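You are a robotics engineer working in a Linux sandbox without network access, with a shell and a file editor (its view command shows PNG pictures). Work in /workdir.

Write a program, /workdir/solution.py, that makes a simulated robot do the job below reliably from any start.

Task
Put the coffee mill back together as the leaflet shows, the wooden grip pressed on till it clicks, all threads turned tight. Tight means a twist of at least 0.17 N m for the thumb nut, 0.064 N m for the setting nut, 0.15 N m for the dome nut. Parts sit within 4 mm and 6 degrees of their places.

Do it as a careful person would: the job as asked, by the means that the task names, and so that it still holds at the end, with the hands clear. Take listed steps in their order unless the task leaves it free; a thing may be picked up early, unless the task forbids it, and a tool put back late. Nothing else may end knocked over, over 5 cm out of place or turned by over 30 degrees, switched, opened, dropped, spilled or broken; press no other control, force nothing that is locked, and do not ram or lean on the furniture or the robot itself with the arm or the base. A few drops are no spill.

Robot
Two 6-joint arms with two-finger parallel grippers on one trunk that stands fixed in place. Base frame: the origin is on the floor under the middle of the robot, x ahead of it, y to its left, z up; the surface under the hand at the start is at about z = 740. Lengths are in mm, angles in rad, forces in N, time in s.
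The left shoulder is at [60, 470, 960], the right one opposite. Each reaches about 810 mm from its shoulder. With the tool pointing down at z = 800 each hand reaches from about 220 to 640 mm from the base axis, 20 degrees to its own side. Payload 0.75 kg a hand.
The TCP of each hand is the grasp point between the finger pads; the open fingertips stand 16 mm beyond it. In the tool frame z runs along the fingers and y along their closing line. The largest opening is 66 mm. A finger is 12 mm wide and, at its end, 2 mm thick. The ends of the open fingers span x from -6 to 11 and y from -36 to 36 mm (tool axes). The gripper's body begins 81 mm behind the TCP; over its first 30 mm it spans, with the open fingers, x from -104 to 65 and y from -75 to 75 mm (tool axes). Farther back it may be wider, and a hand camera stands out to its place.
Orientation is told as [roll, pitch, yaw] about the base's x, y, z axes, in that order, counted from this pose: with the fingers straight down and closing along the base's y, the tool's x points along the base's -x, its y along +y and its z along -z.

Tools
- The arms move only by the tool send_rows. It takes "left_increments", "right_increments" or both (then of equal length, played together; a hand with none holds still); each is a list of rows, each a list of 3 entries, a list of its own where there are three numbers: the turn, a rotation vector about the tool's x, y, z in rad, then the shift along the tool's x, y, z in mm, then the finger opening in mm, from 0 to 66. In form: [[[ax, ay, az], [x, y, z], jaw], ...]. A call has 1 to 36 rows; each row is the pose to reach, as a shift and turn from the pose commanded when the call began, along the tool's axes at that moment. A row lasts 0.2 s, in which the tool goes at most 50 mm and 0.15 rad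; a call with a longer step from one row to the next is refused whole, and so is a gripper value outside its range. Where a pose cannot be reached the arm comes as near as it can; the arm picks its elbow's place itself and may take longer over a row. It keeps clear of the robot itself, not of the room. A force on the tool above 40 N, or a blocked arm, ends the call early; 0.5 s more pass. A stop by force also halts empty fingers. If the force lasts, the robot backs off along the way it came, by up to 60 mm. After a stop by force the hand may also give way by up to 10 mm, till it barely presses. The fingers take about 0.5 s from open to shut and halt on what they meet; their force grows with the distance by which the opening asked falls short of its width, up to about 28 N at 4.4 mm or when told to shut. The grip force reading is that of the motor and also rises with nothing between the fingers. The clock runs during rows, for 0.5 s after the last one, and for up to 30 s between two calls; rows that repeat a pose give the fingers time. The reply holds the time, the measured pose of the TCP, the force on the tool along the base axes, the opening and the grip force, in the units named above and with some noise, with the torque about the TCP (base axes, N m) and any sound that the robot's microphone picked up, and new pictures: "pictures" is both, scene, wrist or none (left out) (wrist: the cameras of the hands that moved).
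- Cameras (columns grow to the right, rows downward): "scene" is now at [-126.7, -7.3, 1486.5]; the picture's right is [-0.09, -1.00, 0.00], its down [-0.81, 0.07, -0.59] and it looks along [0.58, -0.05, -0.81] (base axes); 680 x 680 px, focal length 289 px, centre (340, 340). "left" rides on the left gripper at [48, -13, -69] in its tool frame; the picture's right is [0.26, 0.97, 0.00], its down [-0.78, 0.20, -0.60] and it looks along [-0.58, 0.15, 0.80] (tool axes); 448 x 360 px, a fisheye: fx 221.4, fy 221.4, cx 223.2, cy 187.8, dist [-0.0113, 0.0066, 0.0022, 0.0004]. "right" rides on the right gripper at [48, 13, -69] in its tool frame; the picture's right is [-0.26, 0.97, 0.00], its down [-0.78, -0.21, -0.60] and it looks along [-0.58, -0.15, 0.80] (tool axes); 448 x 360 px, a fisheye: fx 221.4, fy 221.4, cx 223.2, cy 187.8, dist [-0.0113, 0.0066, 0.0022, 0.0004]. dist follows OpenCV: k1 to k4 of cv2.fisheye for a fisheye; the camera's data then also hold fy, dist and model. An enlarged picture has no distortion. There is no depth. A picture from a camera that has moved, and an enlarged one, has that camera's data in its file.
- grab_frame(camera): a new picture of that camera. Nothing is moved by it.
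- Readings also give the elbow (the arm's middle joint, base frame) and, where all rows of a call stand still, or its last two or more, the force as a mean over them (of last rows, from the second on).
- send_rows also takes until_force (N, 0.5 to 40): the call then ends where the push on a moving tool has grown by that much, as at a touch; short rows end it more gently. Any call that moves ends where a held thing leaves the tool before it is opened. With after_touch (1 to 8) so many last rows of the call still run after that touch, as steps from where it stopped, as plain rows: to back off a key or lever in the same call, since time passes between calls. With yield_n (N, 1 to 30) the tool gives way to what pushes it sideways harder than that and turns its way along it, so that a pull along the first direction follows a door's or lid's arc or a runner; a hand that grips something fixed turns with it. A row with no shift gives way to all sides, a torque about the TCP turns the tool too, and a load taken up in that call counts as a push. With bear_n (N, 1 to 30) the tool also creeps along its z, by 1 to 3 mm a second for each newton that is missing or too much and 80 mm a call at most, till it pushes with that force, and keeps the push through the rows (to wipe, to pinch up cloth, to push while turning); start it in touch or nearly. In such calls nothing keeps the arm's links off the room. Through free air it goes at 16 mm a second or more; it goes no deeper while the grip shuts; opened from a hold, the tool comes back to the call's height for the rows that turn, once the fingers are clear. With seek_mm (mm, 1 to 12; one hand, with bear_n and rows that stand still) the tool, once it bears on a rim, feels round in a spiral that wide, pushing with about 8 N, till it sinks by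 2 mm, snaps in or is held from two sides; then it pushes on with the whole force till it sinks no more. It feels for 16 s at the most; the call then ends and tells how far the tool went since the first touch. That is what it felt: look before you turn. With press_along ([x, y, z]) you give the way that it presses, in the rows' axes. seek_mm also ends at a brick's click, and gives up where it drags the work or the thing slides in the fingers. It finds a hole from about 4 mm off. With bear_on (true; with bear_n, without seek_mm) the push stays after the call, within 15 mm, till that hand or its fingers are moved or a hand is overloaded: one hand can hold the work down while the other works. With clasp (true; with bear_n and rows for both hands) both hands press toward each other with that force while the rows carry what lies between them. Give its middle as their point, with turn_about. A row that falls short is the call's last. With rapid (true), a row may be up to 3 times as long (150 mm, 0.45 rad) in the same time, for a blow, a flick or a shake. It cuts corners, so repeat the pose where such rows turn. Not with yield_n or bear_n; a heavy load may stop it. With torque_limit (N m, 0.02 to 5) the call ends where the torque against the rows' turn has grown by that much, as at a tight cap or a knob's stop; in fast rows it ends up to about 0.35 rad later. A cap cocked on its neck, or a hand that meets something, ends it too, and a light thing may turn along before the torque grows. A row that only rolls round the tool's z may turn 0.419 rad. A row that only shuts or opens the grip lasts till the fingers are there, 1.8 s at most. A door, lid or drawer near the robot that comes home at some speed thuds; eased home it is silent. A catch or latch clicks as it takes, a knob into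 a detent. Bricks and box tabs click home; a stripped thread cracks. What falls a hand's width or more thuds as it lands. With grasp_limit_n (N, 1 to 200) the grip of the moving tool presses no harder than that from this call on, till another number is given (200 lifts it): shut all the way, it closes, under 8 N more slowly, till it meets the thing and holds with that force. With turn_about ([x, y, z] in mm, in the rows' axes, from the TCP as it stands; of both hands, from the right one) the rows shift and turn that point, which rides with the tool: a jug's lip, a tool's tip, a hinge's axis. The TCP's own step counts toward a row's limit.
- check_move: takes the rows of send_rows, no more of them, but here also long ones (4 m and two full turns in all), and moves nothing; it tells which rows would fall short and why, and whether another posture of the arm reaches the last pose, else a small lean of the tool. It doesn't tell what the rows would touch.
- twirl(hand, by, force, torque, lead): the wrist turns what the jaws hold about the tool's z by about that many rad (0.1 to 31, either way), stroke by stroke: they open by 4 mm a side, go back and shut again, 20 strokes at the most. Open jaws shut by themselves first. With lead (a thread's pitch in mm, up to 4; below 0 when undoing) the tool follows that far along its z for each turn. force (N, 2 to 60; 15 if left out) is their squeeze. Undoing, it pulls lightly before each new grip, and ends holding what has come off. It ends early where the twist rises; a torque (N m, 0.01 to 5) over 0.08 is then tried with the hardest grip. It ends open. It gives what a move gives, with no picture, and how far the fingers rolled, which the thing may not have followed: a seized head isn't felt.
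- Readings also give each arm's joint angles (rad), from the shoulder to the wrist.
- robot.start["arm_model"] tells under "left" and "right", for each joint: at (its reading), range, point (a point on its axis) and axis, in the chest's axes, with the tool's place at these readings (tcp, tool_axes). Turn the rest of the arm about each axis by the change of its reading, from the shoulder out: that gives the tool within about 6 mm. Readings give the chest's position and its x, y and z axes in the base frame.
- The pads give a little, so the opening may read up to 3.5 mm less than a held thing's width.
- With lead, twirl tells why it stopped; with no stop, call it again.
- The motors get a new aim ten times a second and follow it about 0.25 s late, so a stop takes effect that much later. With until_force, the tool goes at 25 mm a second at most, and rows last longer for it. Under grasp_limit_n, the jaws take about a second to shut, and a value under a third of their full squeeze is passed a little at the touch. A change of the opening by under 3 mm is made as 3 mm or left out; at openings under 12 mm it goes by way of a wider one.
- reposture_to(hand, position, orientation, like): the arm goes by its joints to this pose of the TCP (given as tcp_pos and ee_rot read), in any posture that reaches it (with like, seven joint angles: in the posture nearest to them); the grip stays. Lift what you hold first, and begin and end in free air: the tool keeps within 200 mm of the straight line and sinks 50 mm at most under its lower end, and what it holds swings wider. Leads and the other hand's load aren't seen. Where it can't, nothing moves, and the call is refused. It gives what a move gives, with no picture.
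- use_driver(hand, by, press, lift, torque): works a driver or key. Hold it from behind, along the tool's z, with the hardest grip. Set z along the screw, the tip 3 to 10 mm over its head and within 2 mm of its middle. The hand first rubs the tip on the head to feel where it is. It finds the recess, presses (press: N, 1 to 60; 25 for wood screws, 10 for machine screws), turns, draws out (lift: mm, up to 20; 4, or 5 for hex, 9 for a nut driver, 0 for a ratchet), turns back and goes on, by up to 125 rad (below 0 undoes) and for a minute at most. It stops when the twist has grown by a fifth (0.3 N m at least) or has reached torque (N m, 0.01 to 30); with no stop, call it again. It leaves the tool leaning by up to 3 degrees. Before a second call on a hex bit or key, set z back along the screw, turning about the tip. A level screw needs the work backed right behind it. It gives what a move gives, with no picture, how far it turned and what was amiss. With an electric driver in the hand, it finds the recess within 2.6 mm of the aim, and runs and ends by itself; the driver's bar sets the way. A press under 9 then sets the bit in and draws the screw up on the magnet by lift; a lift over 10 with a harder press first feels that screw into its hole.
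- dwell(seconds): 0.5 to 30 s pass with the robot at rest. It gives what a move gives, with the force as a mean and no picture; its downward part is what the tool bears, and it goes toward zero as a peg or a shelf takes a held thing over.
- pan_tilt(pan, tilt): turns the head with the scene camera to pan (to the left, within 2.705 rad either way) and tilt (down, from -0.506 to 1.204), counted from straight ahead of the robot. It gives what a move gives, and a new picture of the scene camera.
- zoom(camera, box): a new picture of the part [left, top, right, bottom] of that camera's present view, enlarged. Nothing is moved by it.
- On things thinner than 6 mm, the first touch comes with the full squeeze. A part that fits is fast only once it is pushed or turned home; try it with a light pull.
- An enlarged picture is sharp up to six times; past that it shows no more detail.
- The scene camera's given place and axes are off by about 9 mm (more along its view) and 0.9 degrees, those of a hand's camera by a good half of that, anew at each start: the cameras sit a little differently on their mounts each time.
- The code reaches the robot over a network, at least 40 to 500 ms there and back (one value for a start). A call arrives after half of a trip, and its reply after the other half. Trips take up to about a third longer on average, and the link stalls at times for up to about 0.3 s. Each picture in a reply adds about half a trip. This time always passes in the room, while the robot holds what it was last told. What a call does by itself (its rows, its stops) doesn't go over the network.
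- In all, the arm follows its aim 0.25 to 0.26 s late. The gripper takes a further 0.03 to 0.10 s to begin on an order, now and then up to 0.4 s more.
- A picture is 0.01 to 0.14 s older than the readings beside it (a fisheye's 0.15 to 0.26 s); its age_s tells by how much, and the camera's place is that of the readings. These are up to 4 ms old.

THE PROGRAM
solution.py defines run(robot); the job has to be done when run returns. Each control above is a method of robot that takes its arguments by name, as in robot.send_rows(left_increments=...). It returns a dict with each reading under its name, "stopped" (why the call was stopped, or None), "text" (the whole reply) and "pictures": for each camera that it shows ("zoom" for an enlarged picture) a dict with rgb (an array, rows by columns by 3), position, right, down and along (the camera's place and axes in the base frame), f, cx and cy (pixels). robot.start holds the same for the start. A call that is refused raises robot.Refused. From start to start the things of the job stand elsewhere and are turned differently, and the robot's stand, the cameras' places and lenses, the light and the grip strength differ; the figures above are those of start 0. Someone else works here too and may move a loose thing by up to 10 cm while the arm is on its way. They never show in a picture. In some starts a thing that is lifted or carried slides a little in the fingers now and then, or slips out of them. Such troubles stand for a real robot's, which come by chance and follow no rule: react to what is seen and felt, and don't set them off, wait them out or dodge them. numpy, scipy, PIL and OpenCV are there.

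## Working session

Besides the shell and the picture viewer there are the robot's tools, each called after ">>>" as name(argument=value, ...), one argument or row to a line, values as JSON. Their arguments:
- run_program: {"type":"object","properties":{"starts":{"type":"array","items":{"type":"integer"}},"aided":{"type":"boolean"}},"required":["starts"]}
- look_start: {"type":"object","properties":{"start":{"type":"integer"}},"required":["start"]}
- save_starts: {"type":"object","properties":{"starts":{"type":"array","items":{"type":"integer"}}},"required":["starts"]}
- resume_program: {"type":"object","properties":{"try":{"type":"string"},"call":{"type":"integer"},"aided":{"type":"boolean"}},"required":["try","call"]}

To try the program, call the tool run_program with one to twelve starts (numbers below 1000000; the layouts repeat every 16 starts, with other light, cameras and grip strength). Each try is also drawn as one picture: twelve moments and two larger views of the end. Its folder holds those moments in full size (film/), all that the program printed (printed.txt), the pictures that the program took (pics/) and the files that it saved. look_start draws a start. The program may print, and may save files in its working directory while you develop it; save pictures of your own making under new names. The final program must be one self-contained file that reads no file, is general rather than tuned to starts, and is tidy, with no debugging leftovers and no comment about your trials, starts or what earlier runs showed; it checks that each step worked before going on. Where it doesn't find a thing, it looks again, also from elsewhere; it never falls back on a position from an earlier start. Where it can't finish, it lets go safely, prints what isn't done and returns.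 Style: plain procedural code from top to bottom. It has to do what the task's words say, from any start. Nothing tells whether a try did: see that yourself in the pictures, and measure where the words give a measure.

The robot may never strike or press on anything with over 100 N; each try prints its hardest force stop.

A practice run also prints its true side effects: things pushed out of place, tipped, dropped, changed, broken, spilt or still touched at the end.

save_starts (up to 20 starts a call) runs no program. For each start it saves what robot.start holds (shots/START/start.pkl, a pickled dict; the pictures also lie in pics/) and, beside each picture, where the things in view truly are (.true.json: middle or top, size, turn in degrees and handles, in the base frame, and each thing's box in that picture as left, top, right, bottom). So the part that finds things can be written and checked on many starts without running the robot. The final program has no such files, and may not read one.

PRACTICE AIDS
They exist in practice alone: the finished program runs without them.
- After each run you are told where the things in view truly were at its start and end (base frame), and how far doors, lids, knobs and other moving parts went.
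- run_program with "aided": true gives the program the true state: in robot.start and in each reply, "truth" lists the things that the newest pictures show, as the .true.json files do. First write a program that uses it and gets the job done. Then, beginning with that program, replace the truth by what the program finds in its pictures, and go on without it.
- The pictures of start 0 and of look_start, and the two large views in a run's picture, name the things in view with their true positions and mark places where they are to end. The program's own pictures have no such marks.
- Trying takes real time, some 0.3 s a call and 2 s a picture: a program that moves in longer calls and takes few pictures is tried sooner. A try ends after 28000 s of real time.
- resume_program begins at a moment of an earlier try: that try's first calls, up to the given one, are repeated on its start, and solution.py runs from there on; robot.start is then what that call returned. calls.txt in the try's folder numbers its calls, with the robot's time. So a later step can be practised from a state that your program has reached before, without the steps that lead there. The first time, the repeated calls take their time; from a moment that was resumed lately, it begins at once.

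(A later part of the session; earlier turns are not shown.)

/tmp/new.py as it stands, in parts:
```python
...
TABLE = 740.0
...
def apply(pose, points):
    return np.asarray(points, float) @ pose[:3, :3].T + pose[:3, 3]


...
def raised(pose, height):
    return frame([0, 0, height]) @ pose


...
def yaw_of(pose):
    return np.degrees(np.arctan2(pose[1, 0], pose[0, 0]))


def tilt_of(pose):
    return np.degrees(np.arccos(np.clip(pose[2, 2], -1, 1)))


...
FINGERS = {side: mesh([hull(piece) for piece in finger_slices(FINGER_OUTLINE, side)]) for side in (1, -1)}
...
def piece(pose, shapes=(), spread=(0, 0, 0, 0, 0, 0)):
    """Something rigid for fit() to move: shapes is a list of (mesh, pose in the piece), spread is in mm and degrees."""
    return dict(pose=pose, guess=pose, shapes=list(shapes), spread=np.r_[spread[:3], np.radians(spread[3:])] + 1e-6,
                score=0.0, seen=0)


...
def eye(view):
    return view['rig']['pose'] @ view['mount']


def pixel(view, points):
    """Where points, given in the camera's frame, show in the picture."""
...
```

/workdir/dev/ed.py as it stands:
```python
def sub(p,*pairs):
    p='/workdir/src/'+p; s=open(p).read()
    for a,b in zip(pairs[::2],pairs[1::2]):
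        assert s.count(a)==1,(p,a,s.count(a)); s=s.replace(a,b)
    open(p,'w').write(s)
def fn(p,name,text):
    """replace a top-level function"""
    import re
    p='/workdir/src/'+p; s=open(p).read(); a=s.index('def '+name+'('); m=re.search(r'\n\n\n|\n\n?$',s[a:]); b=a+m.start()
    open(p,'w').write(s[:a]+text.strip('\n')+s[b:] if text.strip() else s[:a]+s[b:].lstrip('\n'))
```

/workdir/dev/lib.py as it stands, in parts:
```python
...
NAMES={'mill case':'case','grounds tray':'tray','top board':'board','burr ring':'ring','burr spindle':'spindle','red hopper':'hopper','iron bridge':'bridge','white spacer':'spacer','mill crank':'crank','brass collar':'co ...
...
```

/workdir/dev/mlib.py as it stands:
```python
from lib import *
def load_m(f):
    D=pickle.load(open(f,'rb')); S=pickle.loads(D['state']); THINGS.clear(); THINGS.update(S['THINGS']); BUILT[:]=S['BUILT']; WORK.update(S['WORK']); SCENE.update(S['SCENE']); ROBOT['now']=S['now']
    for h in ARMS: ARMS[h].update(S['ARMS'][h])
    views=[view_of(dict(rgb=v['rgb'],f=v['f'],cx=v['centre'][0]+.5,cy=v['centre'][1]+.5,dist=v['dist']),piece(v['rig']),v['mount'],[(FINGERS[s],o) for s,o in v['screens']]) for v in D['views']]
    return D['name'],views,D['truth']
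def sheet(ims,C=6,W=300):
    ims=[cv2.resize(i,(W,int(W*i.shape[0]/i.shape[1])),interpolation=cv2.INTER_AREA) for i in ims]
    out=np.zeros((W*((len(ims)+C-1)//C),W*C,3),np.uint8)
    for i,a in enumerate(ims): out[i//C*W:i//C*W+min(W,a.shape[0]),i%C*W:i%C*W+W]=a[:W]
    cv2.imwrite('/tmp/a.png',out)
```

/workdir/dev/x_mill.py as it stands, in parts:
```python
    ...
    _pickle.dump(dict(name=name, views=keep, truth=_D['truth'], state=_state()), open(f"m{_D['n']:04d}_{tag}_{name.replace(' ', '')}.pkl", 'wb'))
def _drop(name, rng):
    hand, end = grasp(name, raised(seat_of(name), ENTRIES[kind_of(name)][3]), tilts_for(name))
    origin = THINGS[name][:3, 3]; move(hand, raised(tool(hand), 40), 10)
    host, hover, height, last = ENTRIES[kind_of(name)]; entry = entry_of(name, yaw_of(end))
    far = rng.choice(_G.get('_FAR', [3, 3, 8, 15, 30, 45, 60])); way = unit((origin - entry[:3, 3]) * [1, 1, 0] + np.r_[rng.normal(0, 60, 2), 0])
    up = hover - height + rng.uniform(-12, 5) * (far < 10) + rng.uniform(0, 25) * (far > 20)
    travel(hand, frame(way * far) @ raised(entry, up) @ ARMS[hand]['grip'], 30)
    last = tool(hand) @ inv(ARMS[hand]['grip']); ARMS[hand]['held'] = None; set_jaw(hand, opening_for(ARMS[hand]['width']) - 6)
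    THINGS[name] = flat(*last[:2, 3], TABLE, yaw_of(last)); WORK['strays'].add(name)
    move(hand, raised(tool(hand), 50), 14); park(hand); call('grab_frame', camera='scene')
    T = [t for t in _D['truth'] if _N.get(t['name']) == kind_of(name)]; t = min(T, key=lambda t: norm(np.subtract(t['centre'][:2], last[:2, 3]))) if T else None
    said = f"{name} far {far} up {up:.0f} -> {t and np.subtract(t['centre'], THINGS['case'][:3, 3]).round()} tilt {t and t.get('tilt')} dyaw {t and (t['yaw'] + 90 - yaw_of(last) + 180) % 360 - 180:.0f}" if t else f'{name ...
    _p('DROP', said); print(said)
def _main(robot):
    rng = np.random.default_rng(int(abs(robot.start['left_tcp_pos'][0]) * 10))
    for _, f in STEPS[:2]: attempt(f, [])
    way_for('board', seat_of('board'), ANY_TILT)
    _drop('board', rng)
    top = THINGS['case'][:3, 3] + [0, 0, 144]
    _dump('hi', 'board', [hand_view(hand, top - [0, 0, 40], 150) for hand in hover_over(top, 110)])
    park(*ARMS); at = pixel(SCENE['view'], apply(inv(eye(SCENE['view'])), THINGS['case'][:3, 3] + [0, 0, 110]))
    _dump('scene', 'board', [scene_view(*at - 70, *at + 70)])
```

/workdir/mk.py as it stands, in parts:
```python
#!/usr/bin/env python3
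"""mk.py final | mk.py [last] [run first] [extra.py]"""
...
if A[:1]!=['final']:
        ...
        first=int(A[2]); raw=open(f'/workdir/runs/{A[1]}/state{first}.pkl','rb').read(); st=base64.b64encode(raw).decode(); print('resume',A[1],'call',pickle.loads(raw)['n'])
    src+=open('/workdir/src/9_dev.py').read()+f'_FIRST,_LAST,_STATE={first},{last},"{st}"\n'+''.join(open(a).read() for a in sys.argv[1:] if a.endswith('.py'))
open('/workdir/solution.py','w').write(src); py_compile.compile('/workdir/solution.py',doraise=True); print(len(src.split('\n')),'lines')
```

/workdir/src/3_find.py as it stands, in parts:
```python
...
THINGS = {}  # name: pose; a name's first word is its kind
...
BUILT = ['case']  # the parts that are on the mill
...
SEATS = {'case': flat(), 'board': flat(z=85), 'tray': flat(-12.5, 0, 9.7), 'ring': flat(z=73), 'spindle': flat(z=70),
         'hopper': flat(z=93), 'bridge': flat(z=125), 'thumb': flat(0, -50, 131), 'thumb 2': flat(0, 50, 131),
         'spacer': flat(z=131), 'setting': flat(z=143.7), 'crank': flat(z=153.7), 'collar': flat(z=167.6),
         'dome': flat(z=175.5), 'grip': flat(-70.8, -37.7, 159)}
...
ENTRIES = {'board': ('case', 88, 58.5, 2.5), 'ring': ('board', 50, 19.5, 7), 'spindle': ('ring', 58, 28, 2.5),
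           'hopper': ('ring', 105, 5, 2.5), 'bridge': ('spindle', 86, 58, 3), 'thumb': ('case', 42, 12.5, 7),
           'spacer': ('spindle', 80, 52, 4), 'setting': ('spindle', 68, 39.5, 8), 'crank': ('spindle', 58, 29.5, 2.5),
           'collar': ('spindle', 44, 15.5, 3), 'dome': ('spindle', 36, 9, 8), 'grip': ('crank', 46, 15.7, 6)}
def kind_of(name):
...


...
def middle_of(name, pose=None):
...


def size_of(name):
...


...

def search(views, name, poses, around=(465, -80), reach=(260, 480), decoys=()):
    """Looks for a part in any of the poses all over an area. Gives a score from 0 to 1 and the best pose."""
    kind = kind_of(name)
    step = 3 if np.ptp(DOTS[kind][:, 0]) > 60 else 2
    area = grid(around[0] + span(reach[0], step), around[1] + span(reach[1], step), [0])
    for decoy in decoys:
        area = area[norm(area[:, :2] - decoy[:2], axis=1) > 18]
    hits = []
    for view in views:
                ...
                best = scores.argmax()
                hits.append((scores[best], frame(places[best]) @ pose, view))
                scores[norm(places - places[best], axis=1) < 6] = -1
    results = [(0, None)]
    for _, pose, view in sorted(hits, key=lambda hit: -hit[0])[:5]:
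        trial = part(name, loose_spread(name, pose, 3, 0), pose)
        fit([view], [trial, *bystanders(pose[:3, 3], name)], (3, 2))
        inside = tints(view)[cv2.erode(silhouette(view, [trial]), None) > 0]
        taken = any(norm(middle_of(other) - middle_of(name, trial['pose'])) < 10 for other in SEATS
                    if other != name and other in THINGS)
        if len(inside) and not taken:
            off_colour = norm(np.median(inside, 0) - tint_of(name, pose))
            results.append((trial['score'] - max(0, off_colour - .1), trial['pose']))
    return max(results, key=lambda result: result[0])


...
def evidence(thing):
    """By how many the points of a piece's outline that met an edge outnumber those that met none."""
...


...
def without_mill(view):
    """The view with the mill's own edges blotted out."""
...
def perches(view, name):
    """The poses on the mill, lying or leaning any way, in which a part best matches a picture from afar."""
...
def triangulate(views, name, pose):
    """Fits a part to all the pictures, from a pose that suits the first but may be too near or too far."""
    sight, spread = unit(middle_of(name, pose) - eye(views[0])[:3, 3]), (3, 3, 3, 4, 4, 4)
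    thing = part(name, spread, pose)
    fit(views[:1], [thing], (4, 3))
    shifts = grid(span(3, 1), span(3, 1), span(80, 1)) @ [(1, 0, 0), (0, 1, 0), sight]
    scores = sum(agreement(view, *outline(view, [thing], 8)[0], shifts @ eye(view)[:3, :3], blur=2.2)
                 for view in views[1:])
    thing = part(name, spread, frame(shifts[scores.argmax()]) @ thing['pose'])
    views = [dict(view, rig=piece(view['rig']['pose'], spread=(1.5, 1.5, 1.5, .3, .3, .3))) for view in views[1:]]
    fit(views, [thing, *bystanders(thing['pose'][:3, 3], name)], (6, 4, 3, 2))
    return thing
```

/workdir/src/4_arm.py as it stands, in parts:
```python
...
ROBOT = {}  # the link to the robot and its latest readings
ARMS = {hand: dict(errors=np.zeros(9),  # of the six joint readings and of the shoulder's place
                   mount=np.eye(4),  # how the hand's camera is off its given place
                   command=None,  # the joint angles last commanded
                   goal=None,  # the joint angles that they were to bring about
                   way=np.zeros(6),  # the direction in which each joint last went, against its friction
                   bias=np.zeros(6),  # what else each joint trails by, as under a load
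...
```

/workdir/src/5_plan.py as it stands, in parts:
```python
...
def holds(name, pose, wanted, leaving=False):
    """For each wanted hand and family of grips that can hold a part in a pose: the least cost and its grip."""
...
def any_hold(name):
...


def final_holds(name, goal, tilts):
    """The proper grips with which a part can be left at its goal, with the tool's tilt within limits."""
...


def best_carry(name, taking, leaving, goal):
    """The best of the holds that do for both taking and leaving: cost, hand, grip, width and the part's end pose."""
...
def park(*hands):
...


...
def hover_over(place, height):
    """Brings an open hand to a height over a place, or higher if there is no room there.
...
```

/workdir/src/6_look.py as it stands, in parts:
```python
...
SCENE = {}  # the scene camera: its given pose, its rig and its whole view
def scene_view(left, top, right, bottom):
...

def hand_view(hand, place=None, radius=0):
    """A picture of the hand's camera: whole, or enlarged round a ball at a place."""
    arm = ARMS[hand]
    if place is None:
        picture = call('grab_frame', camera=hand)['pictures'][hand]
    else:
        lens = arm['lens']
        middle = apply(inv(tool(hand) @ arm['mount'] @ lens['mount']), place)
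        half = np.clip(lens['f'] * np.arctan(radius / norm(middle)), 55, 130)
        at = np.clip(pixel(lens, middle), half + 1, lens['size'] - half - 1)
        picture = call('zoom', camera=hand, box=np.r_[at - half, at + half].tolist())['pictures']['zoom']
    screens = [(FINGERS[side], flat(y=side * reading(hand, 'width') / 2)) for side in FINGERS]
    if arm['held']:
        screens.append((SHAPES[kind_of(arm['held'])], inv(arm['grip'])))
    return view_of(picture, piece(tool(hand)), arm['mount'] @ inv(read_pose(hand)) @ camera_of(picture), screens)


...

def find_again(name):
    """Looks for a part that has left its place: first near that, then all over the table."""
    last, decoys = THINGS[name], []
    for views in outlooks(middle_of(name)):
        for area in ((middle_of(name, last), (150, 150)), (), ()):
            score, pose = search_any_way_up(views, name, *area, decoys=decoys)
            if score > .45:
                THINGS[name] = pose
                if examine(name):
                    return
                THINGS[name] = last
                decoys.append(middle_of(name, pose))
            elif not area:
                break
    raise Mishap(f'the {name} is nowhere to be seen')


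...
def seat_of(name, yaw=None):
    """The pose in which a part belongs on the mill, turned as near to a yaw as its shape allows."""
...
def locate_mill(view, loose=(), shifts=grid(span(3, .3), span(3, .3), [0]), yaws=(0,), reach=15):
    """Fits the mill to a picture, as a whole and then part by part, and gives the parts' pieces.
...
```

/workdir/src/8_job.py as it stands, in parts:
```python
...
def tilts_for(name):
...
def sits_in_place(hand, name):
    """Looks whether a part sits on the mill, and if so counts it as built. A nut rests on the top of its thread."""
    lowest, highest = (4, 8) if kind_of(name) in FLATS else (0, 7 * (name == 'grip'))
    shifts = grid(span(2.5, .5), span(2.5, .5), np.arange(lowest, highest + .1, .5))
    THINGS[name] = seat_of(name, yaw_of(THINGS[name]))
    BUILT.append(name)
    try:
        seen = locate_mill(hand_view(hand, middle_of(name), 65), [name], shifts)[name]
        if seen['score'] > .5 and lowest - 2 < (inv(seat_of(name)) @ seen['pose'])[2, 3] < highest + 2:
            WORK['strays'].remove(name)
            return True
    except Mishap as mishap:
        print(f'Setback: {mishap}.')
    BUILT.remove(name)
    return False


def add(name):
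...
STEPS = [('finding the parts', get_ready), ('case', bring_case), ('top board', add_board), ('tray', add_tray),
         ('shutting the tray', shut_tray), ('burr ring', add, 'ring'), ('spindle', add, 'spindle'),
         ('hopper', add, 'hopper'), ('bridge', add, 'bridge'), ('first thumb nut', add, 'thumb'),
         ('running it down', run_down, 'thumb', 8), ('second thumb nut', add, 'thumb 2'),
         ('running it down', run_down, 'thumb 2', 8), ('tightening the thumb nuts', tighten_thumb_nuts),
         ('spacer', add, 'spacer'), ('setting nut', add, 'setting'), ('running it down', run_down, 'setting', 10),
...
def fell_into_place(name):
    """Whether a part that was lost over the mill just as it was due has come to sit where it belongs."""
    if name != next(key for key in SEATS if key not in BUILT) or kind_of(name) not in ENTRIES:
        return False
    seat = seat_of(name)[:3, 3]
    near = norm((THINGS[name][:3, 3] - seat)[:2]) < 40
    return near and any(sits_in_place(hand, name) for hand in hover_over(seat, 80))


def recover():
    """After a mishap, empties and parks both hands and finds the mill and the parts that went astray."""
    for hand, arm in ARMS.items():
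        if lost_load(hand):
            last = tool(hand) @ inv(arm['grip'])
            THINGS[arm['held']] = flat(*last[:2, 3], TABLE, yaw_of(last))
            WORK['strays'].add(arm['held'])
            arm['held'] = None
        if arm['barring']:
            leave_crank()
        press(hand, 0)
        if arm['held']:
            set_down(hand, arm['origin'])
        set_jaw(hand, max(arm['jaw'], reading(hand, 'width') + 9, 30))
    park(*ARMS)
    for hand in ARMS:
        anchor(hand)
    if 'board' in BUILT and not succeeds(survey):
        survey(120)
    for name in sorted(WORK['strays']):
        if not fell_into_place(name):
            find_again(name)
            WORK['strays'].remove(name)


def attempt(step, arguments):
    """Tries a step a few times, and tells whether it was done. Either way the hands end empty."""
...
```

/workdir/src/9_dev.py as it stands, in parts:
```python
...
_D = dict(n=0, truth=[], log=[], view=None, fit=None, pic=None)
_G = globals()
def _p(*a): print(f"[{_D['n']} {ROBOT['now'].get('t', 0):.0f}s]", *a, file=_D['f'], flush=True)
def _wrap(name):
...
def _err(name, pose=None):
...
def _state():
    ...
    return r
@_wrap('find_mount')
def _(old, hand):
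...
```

```bash
cd /workdir && cat > /tmp/e.py <<'EOF'
exec(open('/workdir/dev/ed.py').read())
sub('3_find.py',
"""    views = [dict(view, rig=piece(view['rig']['pose'], spread=(1.5, 1.5, 1.5, .3, .3, .3))) for view in views[1:]]
""","""    views = [dict(view, rig=piece(view['rig']['pose'], spread=(1.5, 1.5, 1.5, .1, .1, .1))) for view in views]
""",
"""        taken = any(norm(middle_of(other) - middle_of(name, trial['pose'])) < 10 for other in SEATS
                    if other != name and other in THINGS)
        if len(inside) and not taken:
""","""        if len(inside) and not taken(name, trial['pose']):
""",
"""def search(views, name, poses,""","""def taken(name, pose):
    \"\"\"Whether another part is known to be at that very place.\"\"\"
    others = [other for other in SEATS if other != name and other in THINGS]
    return any(norm(middle_of(other) - middle_of(name, pose)) < 10 for other in others)


def search(views, name, poses,""")
sub('6_look.py',
"""def hand_view(hand, place=None""","""def mill_view(reach):
    \"\"\"An enlarged picture of the mill and what is within some reach of it, with the hands out of the way.\"\"\"
    park(*ARMS)
    at = pixel(SCENE['view'], apply(inv(eye(SCENE['view'])), THINGS['case'][:3, 3] + [0, 0, 110]))
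    return scene_view(*at - 43 - reach / 3, *at + 43 + reach / 3)


def hand_view(hand, place=None""",
"""    park(*ARMS)
    at = pixel(SCENE['view'], apply(inv(eye(SCENE['view'])), THINGS['case'][:3, 3] + [0, 0, 110]))
    view, loose = scene_view(*at - 43 - reach / 3, *at + 43 + reach / 3), [name for name in BUILT if name == 'crank']
    pieces = locate_mill(view, loose,""","""    loose = [name for name in BUILT if name == 'crank']
    pieces = locate_mill(mill_view(reach), loose,""",
"""def find_again(name):
    \"\"\"Looks for a part that has left its place: first near that, then all over the table.\"\"\"
    last, decoys = THINGS[name], []
""","""def lies_on_mill(name):
    \"\"\"Looks whether a part that was last near the mill has come to lie on that.\"\"\"
    middle = THINGS['case'][:3, 3] + [0, 0, 105]
    if name in BUILT or norm((middle_of(name) - middle)[:2]) > 85 + size_of(name) / 2:
        return False
    views = [mill_view(80)] + [hand_view(hand, middle, 85 + size_of(name) / 2) for hand in hover_over(middle, 150)]
    fits = [triangulate(views, name, pose) for pose in perches(without_mill(views[0]), name)]
    fits = [thing for thing in fits if thing['score'] > .7 and evidence(thing) > 40
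            and middle_of(name, thing['pose'])[2] > TABLE + 40 and not taken(name, thing['pose'])]
    if fits:
        THINGS[name] = max(fits, key=evidence)['pose']
    return bool(fits)


def find_again(name):
    \"\"\"Looks for a part that has left its place: first near that, then all over the table.\"\"\"
    if lies_on_mill(name):
        return
    last, decoys = THINGS[name], []
""")
sub('8_job.py',
"""    THINGS[name] = seat_of(name, yaw_of(THINGS[name]))
    BUILT.append(name)
    try:""","""    before = dict(THINGS)
    THINGS[name] = seat_of(name, yaw_of(THINGS[name]))
    BUILT.append(name)
    try:""",
"""    BUILT.remove(name)
    return False
""","""    BUILT.remove(name)
    THINGS.update(before)
    return False
""",
"for hand in hover_over(seat, 80))","for hand in hover_over(seat, max(80, size_of(name))))")
EOF
python3 /tmp/e.py && cd dev && cat > t_m2.py <<'EOF'
from mlib import *
def plan(name):
    goal=raised(seat_of(name),ENTRIES[kind_of(name)][3]); placing=final_holds(name,goal,tilts_for(name))
    cost,*p=best_carry(name,holds(name,THINGS[name],placing),placing,goal)
    H=holds(name,THINGS[name],any_hold(name))
    s=f'direct {cost:.0f}'
    if p: T=THINGS[name]@p[1]; s+=f' {p[0]} tooltilt {np.degrees(np.arccos(-T[2,2])):.0f} at {T[:3,3].round()}'
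    return s+f' | any: {len(H)} best {sorted(round(c) for c,_ in H.values())[:4]}'
if __name__=='__main__':
  for run in sorted(glob.glob('/workdir/runs/'+sys.argv[1])):
    F=sorted(glob.glob(run+'/m*.pkl'))
    if not F: continue
    name,hv,truth=load_m(F[0]); name,sv,truth=load_m(F[1]); views=sv+hv; t0=time.time()
    t=[t for t in truth if NAMES.get(t['name'])==kind_of(name)]
    R=[triangulate(views,name,p) for p in perches(without_mill(views[0]),name)]; r=max(R,key=evidence)
    print(run[-3:],t and (t[0]['centre'],t[0].get('tilt')),f"{time.time()-t0:.0f}s {middle_of(name,r['pose']).round()} t{tilt_of(r['pose']):.0f} {r['score']:.2f}/{r['seen']}")
    THINGS[name]=r['pose']; pickle.dump(r['pose'],open(run+'/found.pkl','wb')); print('    ',plan(name),flush=True)
EOF
(python3 t_m2.py '070_start[1236]' > /tmp/o1 &) ; python3 t_m2.py '070_start1[04]'; python3 t_m2.py '070_start9'; sleep 30; cat /tmp/o1
```

```text
t10 ([301.0, 20.0, 829.0], 0) 35s [302.  23. 829.] t0 0.96/624
     direct 81 left tooltilt 24 at [261.  19. 846.] | any: 359 best [32, 33, 34, 34]
t14 ([310.0, 7.0, 829.0], 0) 34s [308.   8. 829.] t0 0.96/677
     direct 123 left tooltilt 35 at [267.  12. 846.] | any: 350 best [46, 47, 48, 48]
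rt9 ([302.0, 36.0, 829.0], 0) 35s [303.  39. 829.] t0 0.96/748
     direct 77 left tooltilt 24 at [262.  36. 846.] | any: 365 best [31, 32, 34, 35]
rt1 ([287.0, 2.0, 829.0], 0) 35s [295.   1. 828.] t0 0.97/716
     direct 68 left tooltilt 0 at [335.   5. 842.] | any: 350 best [31, 31, 31, 31]
rt2 ([278.0, 12.0, 860.0], 43) 33s [277.  11. 861.] t44 0.87/893
     direct 84 left tooltilt 33 at [263.  47. 882.] | any: 317 best [12, 13, 14, 14]
rt3 ([326.0, 13.0, 826.0], 35) 30s [321.  19. 827.] t35 0.95/586
     direct 72 left tooltilt 35 at [327.  60. 836.] | any: 382 best [40, 45, 45, 48]
rt6 ([268.0, 0.0, 888.0], 0) 30s [271.   2. 887.] t0 0.97/721
     direct 32 right tooltilt 0 at [277. -39. 901.] | any: 418 best [9, 9, 9, 9]
```

```bash
cd /workdir && python3 - <<'EOF'
s=open('src/9_dev.py').read()
s=s.replace("@_wrap('find_mount')","""@_wrap('triangulate')
def _(old, views, name, pose):
    r = old(views, name, pose); _D['T'].append(r); _D['V'] = views; return r
@_wrap('lies_on_mill')
def _(old, name):
    _D['T'] = []; st = _state(); r = old(name)
    if _D['T']:
        L = sorted(_D['T'], key=lambda t: -evidence(t)); L = [t for i, t in enumerate(L) if all(norm(middle_of(name, t['pose']) - middle_of(name, u['pose'])) > 4 for u in L[:i])][:3]
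        _p('ONMILL', r, _err(name), '|', '; '.join(f"{middle_of(name, t['pose']).round()} t{tilt_of(t['pose']):.0f} {t['score']:.2f}/{t['seen']}" for t in L))
        names = {id(FINGERS[s]): s for s in FINGERS}
        keep = [dict({k: v[k] for k in ('rgb', 'f', 'centre', 'dist', 'size', 'mount')}, rig=v['rig']['pose'], screens=[(names[id(s)], o) for s, o in v['screens']]) for v in _D['V']]
        _pickle.dump(dict(name=name, views=keep, truth=_D['truth'], state=st, found=THINGS[name] if r else None), open(f"m{_D['n']:04d}_{name.replace(' ', '')}.pkl", 'wb'))
    return r
@_wrap('find_mount')""")
open('src/9_dev.py','w').write(s)
s=open('dev/x_mill.py').read()
s=s[s.index('def _drop'):s.index('def _main')].replace("_p('DROP', said); print(said)","_p('DROP', said); _D['said'] = said")
s='\n'+s+"""def _main(robot):
    rng = np.random.default_rng(int(abs(robot.start['left_tcp_pos'][0]) * 10))
    for title, f, *a in STEPS:
        if title not in _G.get('_ONLY', ('finding the parts', 'case', 'top board', 'tray', 'shutting the tray', 'burr ring', 'spindle', 'hopper', 'bridge', 'first thumb nut', 'second thumb nut', 'spacer', 'setting nut')): continue
        name = 'board' if title == 'top board' else 'grip' if title == 'wooden grip' else a[0] if a and title not in ('running it down', 'clearing the hands') else None
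        if name in _G.get('_SKIP', ['thumb 2']): name = None
        _D['mis'] = 0
        if name:
            _p('########', name)
            if name == 'grip': attempt(bring_crank_round, [])
            if not attempt(_drop, [name, rng]): return print('no drop', name)
            t0 = ROBOT['now']['t']; _D['mis'] = 0
            try: ok = any(succeeds(recover) for _ in range(2))
            except RuntimeError: ok = False
            print(_D['said'].replace('dyaw', 'y'), 'inplace' if name in BUILT else f'found z{middle_of(name)[2]:.0f}' if ok else 'LOST', end=' ')
            if not ok: return
        try: ok = attempt(f, a)
        except RuntimeError: ok = False
        if name or not ok: print(f"{'ok' if ok else 'FAIL ' + title} mis{_D['mis']}")
        if not ok: return
def succeeds(action, *a):
    try: action(*a)
    except Mishap: return False
    return True
"""
open('dev/x_mill.py','w').write(s)
EOF
python3 dev/mock.py 0 2>&1 | tail -3; ./mk.py 26 dev/x_mill.py
```

```text
== 0 thumb:l:az-4/t-12>az-30/t-12@340,240,-45 case:r:az-1/t35>az-266/t35@262,48,94 board:l:az-18/t35>az-86/t35 tray:r:az15/t35>az-266/t35@265,-2,94 ring:r:az27/t-0>az49/t-0 spindle:r:az32/t12>az64/t12 hopper:r:az-67/t-0>az49/t-0 bridge:r:az82/t12>az4/t12 thumb:l:az-30/t0>az-41/t-0 thumb 2:l:az-24/t-0>az-41/t0 spacer:l:az-28/t-0>az-71/t0 setting:l:az-37/t-0>az-50/t-0 crank:r:az82/t-12>az-176/t-12 collar:r:az9/t12>az64/t12 dome:r:az-2/t24>az45/t24@460,40,68 dome:l:az-45/t-0>az-213/t0 grip:r:az54/t-0>az58/t-0
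   sim 1329s calls 626 cpu 18
2429 lines
```

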